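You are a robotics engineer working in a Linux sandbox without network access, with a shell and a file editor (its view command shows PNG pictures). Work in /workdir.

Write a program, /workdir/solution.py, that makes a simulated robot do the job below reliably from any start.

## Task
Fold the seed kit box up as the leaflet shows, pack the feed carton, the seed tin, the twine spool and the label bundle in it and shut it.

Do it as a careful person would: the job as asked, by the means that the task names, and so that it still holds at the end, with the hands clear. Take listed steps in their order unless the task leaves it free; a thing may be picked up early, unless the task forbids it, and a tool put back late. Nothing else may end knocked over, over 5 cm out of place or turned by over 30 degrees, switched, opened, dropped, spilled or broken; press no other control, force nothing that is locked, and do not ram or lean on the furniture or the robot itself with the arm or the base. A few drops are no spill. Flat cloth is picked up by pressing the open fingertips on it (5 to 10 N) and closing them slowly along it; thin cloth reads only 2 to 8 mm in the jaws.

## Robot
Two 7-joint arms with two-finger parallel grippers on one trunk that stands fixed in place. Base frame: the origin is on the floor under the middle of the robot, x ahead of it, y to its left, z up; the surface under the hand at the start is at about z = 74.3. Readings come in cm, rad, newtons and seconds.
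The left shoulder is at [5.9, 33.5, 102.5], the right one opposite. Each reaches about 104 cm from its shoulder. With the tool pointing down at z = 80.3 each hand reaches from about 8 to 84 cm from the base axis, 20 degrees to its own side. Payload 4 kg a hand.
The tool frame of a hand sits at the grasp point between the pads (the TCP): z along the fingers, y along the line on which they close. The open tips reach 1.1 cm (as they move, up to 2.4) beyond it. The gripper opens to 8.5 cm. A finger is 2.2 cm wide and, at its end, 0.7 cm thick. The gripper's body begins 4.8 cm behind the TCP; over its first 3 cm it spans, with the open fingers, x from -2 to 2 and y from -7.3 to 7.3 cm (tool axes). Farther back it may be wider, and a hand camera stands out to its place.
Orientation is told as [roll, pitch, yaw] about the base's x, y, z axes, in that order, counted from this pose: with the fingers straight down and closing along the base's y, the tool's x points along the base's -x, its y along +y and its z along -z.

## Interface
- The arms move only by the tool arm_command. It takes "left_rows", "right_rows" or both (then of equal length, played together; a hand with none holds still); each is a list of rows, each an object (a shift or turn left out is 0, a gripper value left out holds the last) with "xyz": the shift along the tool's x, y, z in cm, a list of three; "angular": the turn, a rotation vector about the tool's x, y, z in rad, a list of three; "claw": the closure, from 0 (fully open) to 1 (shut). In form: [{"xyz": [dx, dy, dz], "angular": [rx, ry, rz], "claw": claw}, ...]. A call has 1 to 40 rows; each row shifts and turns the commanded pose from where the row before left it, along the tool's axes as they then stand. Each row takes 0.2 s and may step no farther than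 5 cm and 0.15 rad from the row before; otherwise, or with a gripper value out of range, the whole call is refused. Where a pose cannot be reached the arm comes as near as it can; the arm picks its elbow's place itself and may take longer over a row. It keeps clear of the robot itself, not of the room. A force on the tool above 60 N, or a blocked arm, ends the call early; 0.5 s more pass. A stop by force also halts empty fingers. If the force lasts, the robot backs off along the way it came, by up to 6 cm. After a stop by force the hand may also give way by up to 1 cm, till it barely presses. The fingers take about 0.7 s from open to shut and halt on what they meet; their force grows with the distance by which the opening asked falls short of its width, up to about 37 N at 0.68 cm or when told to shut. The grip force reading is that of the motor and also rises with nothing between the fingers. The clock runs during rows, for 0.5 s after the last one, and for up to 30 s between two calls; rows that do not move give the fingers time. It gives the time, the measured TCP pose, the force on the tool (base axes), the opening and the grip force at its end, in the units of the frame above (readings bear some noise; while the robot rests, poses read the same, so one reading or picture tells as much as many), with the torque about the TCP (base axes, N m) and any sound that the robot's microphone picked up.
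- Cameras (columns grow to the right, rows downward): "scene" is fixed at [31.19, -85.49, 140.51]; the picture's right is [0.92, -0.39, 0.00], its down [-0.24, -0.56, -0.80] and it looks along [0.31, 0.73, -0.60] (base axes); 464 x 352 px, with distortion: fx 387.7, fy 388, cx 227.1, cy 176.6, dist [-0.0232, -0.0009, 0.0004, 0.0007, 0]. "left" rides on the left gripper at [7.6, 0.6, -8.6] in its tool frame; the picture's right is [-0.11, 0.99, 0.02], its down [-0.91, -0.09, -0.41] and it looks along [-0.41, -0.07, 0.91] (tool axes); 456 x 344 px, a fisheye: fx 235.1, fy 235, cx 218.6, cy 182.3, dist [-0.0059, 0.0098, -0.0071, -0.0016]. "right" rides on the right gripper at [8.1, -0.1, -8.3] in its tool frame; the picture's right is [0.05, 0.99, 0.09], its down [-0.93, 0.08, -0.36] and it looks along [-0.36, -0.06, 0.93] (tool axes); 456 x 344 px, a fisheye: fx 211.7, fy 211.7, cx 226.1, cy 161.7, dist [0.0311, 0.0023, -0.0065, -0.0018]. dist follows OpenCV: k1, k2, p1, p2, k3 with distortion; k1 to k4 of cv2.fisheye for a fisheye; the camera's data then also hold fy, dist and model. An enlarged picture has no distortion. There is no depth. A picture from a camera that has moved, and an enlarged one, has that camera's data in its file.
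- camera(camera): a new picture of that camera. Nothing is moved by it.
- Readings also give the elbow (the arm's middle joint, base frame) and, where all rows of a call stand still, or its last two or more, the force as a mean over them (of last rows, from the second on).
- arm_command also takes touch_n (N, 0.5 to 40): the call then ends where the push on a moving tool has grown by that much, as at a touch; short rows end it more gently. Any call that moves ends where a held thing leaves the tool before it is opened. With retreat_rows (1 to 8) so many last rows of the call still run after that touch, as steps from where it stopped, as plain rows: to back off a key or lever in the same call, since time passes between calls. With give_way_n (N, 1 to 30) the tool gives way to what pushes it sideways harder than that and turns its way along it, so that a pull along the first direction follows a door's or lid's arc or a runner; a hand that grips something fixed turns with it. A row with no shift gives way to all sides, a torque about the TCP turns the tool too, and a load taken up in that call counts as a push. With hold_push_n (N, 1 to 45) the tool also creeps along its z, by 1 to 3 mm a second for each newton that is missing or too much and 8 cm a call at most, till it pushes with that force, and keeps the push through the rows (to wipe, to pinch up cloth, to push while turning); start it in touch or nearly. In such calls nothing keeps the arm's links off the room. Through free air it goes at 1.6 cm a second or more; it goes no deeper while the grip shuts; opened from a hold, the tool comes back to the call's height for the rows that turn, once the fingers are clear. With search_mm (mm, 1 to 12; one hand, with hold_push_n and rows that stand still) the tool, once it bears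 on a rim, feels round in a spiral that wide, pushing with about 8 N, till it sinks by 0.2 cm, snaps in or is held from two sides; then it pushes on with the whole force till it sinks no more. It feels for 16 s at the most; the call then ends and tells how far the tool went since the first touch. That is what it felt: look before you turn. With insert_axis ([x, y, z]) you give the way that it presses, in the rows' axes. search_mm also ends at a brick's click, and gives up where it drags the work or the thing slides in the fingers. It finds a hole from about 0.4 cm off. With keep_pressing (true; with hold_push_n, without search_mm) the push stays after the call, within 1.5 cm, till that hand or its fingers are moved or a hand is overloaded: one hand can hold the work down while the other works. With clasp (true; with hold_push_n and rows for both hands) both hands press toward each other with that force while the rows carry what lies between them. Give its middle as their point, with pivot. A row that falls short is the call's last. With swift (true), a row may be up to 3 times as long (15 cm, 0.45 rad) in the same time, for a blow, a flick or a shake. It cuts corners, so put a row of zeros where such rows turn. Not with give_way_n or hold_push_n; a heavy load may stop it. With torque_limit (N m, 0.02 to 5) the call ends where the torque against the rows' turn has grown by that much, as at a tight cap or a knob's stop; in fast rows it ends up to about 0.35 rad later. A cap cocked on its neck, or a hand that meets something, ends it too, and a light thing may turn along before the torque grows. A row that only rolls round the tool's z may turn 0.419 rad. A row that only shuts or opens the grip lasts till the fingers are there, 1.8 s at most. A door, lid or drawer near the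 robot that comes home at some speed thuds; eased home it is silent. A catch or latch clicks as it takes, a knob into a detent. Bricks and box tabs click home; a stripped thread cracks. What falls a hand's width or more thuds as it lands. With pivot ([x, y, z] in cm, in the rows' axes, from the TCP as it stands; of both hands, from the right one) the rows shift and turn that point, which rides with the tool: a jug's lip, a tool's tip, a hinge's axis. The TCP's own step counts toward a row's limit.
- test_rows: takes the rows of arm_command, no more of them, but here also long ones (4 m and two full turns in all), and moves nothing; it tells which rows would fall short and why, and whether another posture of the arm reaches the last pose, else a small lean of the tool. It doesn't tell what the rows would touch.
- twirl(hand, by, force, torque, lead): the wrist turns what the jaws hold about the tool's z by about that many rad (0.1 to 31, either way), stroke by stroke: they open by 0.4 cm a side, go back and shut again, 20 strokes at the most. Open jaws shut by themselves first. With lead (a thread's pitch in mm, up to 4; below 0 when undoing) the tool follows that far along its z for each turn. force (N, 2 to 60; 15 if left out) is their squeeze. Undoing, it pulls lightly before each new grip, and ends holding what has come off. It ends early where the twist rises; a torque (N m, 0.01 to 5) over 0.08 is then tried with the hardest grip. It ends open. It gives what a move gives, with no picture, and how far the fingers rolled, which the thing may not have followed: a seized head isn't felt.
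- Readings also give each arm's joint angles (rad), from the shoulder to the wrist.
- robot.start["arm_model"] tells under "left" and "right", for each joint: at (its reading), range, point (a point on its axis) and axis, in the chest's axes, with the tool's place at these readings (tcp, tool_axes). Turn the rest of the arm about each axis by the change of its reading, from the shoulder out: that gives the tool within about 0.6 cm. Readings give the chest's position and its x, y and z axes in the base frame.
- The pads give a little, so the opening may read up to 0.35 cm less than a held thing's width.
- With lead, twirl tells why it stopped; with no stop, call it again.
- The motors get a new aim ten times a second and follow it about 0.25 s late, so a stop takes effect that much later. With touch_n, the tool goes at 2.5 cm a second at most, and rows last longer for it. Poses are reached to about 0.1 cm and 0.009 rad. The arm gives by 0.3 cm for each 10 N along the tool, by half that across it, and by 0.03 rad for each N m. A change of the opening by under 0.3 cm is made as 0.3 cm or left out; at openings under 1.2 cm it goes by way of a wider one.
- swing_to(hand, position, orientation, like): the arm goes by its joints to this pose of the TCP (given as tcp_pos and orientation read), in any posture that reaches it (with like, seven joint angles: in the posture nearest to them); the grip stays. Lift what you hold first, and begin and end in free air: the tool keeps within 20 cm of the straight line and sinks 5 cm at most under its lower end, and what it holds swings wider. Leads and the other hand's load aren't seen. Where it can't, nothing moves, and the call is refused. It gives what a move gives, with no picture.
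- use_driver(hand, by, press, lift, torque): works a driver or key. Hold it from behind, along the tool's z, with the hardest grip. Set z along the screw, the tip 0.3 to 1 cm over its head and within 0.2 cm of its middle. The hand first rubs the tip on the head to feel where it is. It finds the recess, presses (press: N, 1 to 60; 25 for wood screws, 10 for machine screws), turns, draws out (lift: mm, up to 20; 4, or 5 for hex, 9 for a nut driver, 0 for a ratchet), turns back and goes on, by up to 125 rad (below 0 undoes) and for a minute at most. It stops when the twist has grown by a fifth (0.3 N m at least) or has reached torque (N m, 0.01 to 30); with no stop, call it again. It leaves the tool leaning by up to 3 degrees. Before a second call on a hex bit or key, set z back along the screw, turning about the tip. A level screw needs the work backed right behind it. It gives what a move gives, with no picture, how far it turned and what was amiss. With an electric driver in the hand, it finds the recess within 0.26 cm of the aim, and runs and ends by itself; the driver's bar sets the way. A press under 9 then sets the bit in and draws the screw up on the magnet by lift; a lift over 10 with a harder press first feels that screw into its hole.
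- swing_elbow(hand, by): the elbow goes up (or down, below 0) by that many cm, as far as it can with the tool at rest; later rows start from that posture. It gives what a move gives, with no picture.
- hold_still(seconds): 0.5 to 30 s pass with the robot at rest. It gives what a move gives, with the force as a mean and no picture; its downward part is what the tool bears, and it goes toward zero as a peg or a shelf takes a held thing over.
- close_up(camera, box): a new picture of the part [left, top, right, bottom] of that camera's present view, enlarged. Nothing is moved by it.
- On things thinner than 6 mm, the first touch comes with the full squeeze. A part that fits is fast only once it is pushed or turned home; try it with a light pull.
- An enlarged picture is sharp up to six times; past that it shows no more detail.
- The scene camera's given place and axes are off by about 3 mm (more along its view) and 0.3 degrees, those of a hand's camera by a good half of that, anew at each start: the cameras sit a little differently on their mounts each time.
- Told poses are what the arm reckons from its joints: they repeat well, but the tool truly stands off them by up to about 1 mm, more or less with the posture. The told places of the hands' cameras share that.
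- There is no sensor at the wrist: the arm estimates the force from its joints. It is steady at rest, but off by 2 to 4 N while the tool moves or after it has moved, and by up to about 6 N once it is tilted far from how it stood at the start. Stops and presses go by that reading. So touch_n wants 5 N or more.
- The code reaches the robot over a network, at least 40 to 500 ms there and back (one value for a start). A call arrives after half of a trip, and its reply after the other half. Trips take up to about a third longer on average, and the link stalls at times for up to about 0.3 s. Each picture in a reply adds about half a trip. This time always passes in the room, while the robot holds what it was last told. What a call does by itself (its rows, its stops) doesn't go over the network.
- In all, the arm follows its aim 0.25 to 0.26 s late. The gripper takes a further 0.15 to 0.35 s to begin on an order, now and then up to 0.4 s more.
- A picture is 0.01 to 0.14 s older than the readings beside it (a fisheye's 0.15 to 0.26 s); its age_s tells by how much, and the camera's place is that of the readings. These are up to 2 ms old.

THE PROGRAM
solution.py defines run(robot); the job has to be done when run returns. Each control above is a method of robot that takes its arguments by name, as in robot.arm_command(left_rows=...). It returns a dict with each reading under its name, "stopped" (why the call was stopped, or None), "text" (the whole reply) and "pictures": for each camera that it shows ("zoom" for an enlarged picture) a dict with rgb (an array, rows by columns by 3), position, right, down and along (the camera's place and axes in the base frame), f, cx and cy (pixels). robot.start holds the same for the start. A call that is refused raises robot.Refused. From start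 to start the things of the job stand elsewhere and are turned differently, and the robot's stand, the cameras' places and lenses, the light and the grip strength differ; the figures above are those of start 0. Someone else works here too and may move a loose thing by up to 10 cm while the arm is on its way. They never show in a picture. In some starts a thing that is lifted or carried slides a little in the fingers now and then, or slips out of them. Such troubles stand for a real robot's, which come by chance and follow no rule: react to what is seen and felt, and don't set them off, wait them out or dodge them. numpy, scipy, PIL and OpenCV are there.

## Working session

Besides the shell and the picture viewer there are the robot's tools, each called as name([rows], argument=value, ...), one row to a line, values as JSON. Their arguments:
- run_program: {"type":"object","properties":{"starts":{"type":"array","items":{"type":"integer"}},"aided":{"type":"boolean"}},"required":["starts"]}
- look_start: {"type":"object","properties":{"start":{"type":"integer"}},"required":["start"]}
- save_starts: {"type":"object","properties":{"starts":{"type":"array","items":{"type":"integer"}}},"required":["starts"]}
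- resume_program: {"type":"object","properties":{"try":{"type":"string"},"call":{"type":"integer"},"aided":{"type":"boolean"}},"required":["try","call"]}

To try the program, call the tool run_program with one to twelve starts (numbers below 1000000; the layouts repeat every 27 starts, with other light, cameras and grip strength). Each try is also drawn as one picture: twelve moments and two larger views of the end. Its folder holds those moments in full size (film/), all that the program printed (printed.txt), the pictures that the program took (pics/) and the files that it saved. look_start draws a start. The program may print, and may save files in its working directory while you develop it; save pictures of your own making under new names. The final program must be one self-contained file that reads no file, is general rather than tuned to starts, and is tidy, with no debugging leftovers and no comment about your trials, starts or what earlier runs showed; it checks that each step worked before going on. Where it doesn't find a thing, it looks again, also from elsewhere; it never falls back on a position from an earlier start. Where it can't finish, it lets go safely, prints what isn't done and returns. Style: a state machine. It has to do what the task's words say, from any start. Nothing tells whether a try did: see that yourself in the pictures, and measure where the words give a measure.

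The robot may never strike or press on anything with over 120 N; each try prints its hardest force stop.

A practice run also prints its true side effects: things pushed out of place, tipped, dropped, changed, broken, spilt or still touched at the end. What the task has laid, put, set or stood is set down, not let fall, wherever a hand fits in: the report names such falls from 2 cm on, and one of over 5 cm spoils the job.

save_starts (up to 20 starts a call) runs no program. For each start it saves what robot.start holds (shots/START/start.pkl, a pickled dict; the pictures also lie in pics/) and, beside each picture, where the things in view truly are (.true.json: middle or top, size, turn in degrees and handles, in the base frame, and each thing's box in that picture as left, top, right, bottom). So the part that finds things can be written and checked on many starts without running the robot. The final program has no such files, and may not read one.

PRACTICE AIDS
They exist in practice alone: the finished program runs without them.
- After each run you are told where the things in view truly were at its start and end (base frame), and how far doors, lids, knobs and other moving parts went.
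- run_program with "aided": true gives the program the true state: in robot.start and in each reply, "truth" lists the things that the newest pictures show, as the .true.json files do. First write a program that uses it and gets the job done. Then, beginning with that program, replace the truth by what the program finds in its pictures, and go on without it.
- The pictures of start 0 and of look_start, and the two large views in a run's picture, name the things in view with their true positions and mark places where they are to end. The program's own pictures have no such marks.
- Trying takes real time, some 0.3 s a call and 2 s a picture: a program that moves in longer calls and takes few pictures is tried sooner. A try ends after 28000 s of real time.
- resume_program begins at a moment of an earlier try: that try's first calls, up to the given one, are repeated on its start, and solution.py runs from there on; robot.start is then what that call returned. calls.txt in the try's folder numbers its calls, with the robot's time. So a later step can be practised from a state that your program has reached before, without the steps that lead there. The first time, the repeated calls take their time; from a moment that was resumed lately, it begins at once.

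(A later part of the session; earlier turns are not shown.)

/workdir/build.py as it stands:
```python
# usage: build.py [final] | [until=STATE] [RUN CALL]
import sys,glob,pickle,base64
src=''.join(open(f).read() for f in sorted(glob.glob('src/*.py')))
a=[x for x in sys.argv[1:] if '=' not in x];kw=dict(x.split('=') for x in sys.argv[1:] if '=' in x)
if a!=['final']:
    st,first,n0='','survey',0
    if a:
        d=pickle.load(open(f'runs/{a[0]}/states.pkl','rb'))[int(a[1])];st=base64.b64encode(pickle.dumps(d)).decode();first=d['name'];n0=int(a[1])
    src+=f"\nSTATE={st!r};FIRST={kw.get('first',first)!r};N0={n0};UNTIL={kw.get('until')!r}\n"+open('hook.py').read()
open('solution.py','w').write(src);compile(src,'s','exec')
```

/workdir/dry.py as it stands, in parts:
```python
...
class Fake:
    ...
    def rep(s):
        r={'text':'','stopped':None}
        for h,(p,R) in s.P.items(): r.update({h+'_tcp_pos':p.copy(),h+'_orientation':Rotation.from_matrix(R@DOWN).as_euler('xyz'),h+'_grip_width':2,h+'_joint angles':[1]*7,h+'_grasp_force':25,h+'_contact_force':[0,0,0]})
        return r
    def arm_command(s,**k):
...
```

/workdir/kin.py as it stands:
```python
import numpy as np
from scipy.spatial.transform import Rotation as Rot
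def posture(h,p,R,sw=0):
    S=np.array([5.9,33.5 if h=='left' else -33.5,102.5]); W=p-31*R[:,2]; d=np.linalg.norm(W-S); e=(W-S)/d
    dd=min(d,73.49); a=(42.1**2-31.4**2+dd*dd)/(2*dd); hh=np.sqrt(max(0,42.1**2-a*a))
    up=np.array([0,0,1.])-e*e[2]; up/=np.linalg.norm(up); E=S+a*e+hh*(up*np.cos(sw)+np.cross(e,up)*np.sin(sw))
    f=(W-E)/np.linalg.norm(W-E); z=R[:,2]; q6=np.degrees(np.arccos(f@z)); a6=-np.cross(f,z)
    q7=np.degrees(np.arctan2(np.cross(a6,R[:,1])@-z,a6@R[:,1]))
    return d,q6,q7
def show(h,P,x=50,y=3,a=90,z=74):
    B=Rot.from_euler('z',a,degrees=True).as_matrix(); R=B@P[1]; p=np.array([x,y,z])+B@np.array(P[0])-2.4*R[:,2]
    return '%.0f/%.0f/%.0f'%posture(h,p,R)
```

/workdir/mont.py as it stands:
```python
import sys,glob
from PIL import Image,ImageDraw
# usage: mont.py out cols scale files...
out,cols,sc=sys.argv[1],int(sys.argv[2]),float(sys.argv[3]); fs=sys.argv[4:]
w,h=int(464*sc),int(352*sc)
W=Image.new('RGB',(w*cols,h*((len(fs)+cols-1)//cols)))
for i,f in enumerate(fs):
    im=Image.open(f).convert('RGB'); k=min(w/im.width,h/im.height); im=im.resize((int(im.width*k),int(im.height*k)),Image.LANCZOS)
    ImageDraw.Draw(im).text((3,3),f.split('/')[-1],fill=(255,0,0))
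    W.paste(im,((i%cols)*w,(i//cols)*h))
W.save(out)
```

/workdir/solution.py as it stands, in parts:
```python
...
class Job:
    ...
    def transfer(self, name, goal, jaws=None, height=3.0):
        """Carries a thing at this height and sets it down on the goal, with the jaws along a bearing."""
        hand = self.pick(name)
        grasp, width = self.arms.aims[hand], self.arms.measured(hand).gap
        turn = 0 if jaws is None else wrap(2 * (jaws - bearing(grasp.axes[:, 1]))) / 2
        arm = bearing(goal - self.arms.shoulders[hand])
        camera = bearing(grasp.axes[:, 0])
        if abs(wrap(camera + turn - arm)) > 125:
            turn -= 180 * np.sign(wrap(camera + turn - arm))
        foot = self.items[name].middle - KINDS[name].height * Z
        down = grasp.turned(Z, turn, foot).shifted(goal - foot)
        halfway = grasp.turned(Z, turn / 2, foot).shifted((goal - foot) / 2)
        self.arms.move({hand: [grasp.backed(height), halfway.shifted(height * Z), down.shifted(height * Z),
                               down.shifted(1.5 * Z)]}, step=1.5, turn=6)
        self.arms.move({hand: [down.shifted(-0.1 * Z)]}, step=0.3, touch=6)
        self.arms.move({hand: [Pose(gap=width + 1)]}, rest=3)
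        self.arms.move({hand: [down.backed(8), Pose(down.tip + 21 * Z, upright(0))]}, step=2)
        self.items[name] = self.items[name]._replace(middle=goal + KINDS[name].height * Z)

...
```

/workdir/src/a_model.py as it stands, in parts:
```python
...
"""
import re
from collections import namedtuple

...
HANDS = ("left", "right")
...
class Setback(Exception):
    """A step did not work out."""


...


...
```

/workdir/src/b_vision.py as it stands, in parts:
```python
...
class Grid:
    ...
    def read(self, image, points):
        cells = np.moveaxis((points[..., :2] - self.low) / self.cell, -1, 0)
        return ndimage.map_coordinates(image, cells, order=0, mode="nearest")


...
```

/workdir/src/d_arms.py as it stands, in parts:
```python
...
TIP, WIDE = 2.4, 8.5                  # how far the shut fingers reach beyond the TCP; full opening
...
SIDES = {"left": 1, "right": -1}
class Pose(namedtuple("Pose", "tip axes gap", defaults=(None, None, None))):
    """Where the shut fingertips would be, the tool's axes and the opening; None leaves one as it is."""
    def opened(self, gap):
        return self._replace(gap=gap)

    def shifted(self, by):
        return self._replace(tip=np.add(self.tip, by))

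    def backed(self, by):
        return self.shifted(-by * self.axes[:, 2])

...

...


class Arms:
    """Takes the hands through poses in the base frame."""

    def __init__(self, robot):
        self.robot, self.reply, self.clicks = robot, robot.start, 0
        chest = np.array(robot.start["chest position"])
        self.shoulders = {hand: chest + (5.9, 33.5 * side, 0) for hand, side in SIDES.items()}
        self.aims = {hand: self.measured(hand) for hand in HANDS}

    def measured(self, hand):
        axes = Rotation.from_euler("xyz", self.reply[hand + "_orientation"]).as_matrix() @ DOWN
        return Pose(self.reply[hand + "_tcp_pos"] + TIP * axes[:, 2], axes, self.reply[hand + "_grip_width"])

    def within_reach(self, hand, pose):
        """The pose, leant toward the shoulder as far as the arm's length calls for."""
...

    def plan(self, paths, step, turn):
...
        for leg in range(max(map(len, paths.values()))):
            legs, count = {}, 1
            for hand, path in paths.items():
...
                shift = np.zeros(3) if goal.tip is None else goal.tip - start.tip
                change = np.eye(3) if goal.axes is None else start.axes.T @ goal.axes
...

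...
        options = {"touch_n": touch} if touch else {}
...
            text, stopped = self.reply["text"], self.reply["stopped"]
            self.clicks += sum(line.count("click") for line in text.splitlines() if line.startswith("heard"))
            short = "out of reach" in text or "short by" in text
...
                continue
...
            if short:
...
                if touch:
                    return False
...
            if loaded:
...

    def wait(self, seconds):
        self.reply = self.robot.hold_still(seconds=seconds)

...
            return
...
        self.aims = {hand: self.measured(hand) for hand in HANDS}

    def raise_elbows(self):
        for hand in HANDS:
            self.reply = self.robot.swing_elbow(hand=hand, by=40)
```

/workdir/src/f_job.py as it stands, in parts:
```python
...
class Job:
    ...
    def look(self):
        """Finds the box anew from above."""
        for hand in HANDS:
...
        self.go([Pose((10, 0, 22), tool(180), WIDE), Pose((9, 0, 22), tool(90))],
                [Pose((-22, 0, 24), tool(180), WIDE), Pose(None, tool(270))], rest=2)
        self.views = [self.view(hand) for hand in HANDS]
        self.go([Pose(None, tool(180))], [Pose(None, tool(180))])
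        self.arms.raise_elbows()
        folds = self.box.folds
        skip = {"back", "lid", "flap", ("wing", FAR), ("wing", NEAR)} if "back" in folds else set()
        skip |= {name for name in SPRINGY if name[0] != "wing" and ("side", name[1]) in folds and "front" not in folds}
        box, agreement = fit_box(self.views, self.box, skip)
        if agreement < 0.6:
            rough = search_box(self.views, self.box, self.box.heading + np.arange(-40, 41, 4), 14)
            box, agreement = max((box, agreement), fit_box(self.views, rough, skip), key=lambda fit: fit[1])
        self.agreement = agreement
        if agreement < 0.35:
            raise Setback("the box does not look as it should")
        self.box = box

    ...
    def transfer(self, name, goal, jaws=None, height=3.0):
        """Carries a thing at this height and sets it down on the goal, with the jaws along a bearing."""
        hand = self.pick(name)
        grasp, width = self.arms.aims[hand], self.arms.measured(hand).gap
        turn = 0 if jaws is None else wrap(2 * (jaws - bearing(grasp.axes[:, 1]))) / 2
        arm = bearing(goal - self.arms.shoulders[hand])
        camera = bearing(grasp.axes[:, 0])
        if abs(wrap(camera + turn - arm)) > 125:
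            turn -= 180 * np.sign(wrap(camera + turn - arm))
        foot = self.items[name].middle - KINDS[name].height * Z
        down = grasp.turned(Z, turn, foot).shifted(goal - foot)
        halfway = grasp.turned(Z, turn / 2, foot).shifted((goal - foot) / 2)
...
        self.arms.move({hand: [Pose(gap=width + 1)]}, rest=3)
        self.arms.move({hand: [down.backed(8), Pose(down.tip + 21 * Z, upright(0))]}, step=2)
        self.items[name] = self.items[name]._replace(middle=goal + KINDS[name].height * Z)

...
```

```bash
cd /workdir
python3 - <<'EOF'
p='src/d_arms.py';s=open(p).read()
a=s.index('    def plan(');b=s.index('    def wait(')
s=s[:a]+'''    def plan(self, paths, step, turn):
        """Cuts the hands' paths side by side into steps of at most this shift and turn."""
        steps = {hand: [self.aims[hand]] for hand in paths}
        for leg in range(max(map(len, paths.values()))):
            legs, count = {}, 1
            for hand, path in paths.items():
                start, goal = steps[hand][-1], path[leg] if leg < len(path) else Pose()
                shift = np.zeros(3) if goal.tip is None else goal.tip - start.tip
                change = np.eye(3) if goal.axes is None else start.axes.T @ goal.axes
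                twist = Rotation.from_matrix(change).as_rotvec(degrees=True)
                legs[hand] = start, shift, twist, goal.gap
                count = max(count, np.linalg.norm(shift) / step, np.linalg.norm(twist) / turn)
            for hand, (start, shift, twist, gap) in legs.items():
                for share in np.linspace(0, 1, int(np.ceil(count)) + 1)[1:]:
                    change = Rotation.from_rotvec(share * twist, degrees=True).as_matrix()
                    steps[hand].append(Pose(start.tip + share * shift, start.axes @ change, gap))
        return steps

    def move(self, paths, step=3.0, turn=7.5, rest=0, touch=None, loaded=False):
        """Runs the paths and rests some rows; gives False where the touch asked for ended them."""
        steps = {hand: poses + [poses[-1].opened(None)] * rest for hand, poses in self.plan(paths, step, turn).items()}
        options = {"touch_n": touch} if touch else {}
        for first in range(0, max(map(len, steps.values())) - 1, 40):
            rows = {hand + "_rows": list(map(row_between, poses[first:], poses[first + 1:first + 41]))
                    for hand, poses in steps.items()}
            self.reply = self.robot.arm_command(**rows, **options)
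            text, stopped = self.reply["text"], self.reply["stopped"]
            self.clicks += sum(line.count("click") for line in text.splitlines() if line.startswith("heard"))
            short = "out of reach" in text or "short by" in text
            if not short and not stopped:
                continue
            before, self.aims = self.aims, {hand: self.measured(hand) for hand in HANDS}
            if short:
                raise Setback("an arm fell short")
            if "left the tool" not in stopped:
                if touch:
                    return False
                raise Setback(stopped)
            if loaded:
                raise Slip("the thing has slipped out of the fingers")
            # Card that has merely lost touch with a pad is no reason to stop.
            row = first + int(re.search(r"\\d+|$", stopped).group() or 1)
            remainder = {hand: steps[hand][row:] if hand in steps else [before[hand].opened(None)] for hand in HANDS}
            return self.move(remainder, step, turn, touch=touch)
        self.aims = {**self.aims, **{hand: poses[-1].opened(None) for hand, poses in steps.items()}}
        return True

'''+s[b:]
s=s.replace('''class Arms:''','''def row_between(old, new):
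    row = {"xyz": ((new.backed(TIP).tip - old.backed(TIP).tip) @ old.axes).tolist(),
           "angular": Rotation.from_matrix(old.axes.T @ new.axes).as_rotvec().tolist()}
    return row if new.gap is None else {**row, "claw": float(np.clip(1 - new.gap / WIDE, 0, 1))}


class Arms:''')
s=s.replace('''    def raise_elbows(self):''','''    def unflip(self, hand):
        """Swings an arm whose wrist has gone over backward into its usual posture."""
        if self.reply[hand + "_joint angles"][5] > 0:
            return
        self.move({hand: [Pose(np.array([*self.aims[hand].tip[:2], 98]))]})
        self.reply = self.robot.swing_to(hand=hand, position=[40, 26 * SIDES[hand], 104], orientation=[0, 0, np.pi],
                                         like=[0.2, 0.2, 0, 1.7, 0, 1.2, 0])
        self.aims = {hand: self.measured(hand) for hand in HANDS}

    def raise_elbows(self):''')
open(p,'w').write(s)
p='src/a_model.py';s=open(p).read()
s=s.replace('from collections import','import re\nfrom collections import')
s=s.replace('''    """A step did not work out."""
''','''    """A step did not work out."""


class Slip(Setback):
    """A thing has left the fingers."""
''')
open(p,'w').write(s)
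p='src/f_job.py';s=open(p).read()
s=s.replace('''        """Finds the box anew from above."""
''','''        """Finds the box anew from above."""
        for hand in HANDS:
            self.arms.unflip(hand)
''')
s=s.replace('''        self.arms.move({hand: [grasp.backed(height), halfway.shifted(height * Z), down.shifted(height * Z),
                               down.shifted(1.5 * Z)]}, step=1.5, turn=6)
        self.arms.move({hand: [down.shifted(-0.1 * Z)]}, step=0.3, touch=6)
''','''        path = [self.arms.within_reach(hand, pose.shifted(height * Z)) for pose in (grasp, halfway, down)]
        self.arms.move({hand: path + [down.shifted(1.5 * Z)]}, step=1.5, turn=6, loaded=True)
        self.arms.move({hand: [down.shifted(-0.1 * Z)]}, step=0.3, touch=6, loaded=True)
''')
open(p,'w').write(s)
EOF
sed -i "s/h+'_grasp_force':25/h+'_joint angles':[1]*7,h+'_grasp_force':25/" dry.py; python3 dry.py 9 12; python3 build.py 046_start17 69
```

```text
9 | fold_far_side:270/lfar73 fold_far_side:273/lfar73 fold_far_side:275/lfar73 fold_far_side:282/lq7171 fold_far_side:283/lq7177 roll_front_wall:346/rq7178 pack:421/lfar73
12 feed [ 67. -35.]>[ 67. -37.] | fold_far_side:282/lq7176 fold_far_side:283/lq7178 roll_front_wall:346/rq7178 pack:421/lfar74
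```

resume_program(try="046_start17", call=69, aided=true)

```text
start 17: the program ran to its end; ended at 843 s after 225 calls; force stops 0; side effects: none; picture: runs/048_start17/film.png
truly, at the start (base frame, cm): seed kit box middle [60.4, 3.7, 74.1], turned 163.0 degrees; feed carton middle [70.6, 27.3, 75.0], turned 174.0 degrees; seed kit box inside top [60.4, 3.5, 74.3], turned 163.0 degrees; seed tin middle [48.3, 33.0, 75.0], turned 90.0 degrees; twine spool middle [72.2, -20.5, 74.9], turned 4.0 degrees; label bundle middle [47.0, -36.2, 74.8], turned 128.0 degrees; seed kit box lid flap middle [51.3, -25.9, 74.1], turned to 0.0 degrees (shut 90.0, open 0.0); seed kit box lid middle [54.2, -16.5, 74.1], turned to 0.0 degrees (shut 90.0, open 0.0); seed kit box right lid wing middle [43.4, -13.5, 74.1], turned to 0.0 degrees (shut 90.0, open 0.0); seed kit box right front ear middle [51.8, 17.6, 74.1], turned to -0.0 degrees (shut 90.0, open 0.0); seed kit box left lid wing middle [64.9, -20.1, 74.1], turned to 0.0 degrees (shut 90.0, open 0.0); seed kit box back wall middle [57.2, -6.7, 74.1], turned to -0.0 degrees (shut 90.0, open 0.0); seed kit box right side middle [48.6, 7.3, 74.1], turned to 0.0 degrees (shut 90.0, open 0.0); seed kit box inner wall middle [65.3, 19.7, 74.1], turned to -0.0 degrees (shut 90.0, open 0.0); seed kit box wall top middle [64.5, 16.9, 74.1], turned to -0.0 degrees (shut 90.0, open 0.0); seed kit box front wall middle [63.6, 14.0, 74.1], turned to -0.0 degrees (shut 90.0, open 0.0)
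truly, at the end (base frame, cm): seed kit box inside top [51.3, 3.0, 74.3], turned -180.0 degrees; seed kit box wall top middle [51.3, 11.0, 79.4], turned to 87.2 degrees (shut 90.0, open 0.0); seed kit box lid middle [51.3, 2.5, 79.4], turned to 91.7 degrees (shut 90.0, open 0.0); seed kit box lid flap middle [51.3, 10.2, 77.2], turned to 88.2 degrees (shut 90.0, open 0.0); seed kit box inner wall middle [51.3, 10.6, 76.8], turned to 92.0 degrees (shut 90.0, open 0.0); seed kit box front wall middle [51.3, 11.3, 76.8], turned to 89.5 degrees (shut 90.0, open 0.0); seed kit box left front ear middle [58.0, 11.0, 76.8], turned to 89.6 degrees (shut 90.0, open 0.0); seed kit box right lid wing middle [42.1, 2.8, 77.4], turned to 89.3 degrees (shut 90.0, open 0.0); seed kit box left lid wing middle [60.5, 2.9, 77.4], turned to 89.0 degrees (shut 90.0, open 0.0); seed kit box right side middle [41.6, 3.1, 76.8], turned to 89.3 degrees (shut 90.0, open 0.0); seed kit box left side middle [61.0, 3.2, 76.8], turned to 89.3 degrees (shut 90.0, open 0.0); seed kit box back wall middle [51.3, -5.1, 76.8], turned to 88.4 degrees (shut 90.0, open 0.0); white daisy nursery pot middle [41.3, -56.7, 80.1], turned 129.0 degrees
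truly, parts that move: seed kit box lid flap turns from 90 (shut) to 0 (open) degrees: 0 at the start, -32.1 to 104.2 on the way, 88.2 at the end; seed kit box lid turns from 90 (shut) to 0 (open) degrees: 0 at the start, -4 to 91.7 on the way, 91.7 at the end; seed kit box right lid wing turns from 90 (shut) to 0 (open) degrees: 0 at the start, 0 to 150 on the way, 89.3 at the end; seed kit box right front ear turns from 90 (shut) to 0 (open) degrees: -0 at the start, -1.2 to 140.6 on the way, 89.6 at the end; seed kit box left lid wing turns from 90 (shut) to 0 (open) degrees: 0 at the start, 0 to 149.8 on the way, 89 at the end; seed kit box back wall turns from 90 (shut) to 0 (open) degrees: -0 at the start, -2.4 to 90.5 on the way, 88.4 at the end; seed kit box right side turns from 90 (shut) to 0 (open) degrees: 0 at the start, -0.9 to 133.9 on the way, 89.3 at the end; seed kit box inner wall turns from 90 (shut) to 0 (open) degrees: -0 at the start, -0 to 109 on the way, 92 at the end
69-92 fold_near_side err [ 0.01 -0.09] 0.3 t0 q0.90 Ls85 Rs79 Lfe-7 Rfe-1 Lbe-7 Rbe1 F1 Rw1
92-115 fold_front_ears err [-0.07 -0.08] 0.1 t0 q0.89 Ls84 Rs79 Lfe83 Rfe83 Lbe-7 Rbe1 Rw1
115-138 fold_back_ears err [ 0.02 -0.05] 0.4 t0 q0.89 Ls84 Rs79 Lfe83 Rfe83 Lbe90 Rbe90 Rw1
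138-160 roll_front_wall err [-0.15 -0.17] 0.5 t0 q1.00 Ls89 Rs89 Lfe90 Rfe90 Lbe90 Rbe90 F90 T77 I102 Rw1
  TEXT 162 latch_front_wall:1024 heard: click, click
160-169 latch_front_wall err [-0.16 -0.14] 0.5 t0 q1.00 Ls89 Rs89 Lfe90 Rfe90 Lbe90 Rbe90 F90 T88 I92 Rw1
169-186 raise_back_wall err [-0.21 -0.13] 0.1 t0 q1.00 Ls89 Rs89 Lfe90 Rfe90 Lbe90 Rbe90 F90 T88 I92 B-2 Rw1
186-213 fold_wings err [-0.15 -0.09] 0.2 t0 q1.00 Ls89 Rs89 Lfe90 Rfe90 Lbe90 Rbe90 F90 T87 I92 B-2 Lid-2 Flap-16 Lw89 Rw89
213-233 fold_flap err [-0.14 -0.1 ] -0.0 t0 q0.98 Ls89 Rs89 Lfe90 Rfe90 Lbe90 Rbe90 F90 T87 I92 B-2 Flap57 Lw89 Rw89
233-277 pack err [-0.14 -0.12] -0.0 t0 q0.98 Ls89 Rs89 Lfe90 Rfe90 Lbe90 Rbe90 F90 T87 I92 B37 Flap57 Lw89 Rw89
277-294 shut err [-0.12 -0.18] -0.0 t0 q0.77 Ls89 Rs89 Lfe90 Rfe90 Lbe90 Rbe90 F90 T87 I92 B88 Lid92 Flap88 Lw89 Rw89
box [51.12  3.32 73.96] 90.04712200905432 edge [ 0.11 39.7 ] feed c [ 1.8 -0.2  1.3] seed t [0.1 5.5 1.3] twine  [-0.  -5.9  1.2] label  [-5.3  0.   1.1]
```

```bash
cd /workdir; mkdir -p bak && cp -r src bak/048; ls runs/048_start17/pics/*.png | tail -16 | xargs -n1 basename | tr '\n' ' '; python3 mont.py v/m.png 4 0.8 $(ls runs/048_start17/pics/*.png | tail -12)
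```

```text
205_left.png 206_right.png 224_left.png 225_right.png 253_left.png 254_right.png 275_left.png 276_right.png 281_left.png 291_left.png 300_right.png 311_right.png 322_left.png 323_right.png 340_left.png 341_right.png 
```

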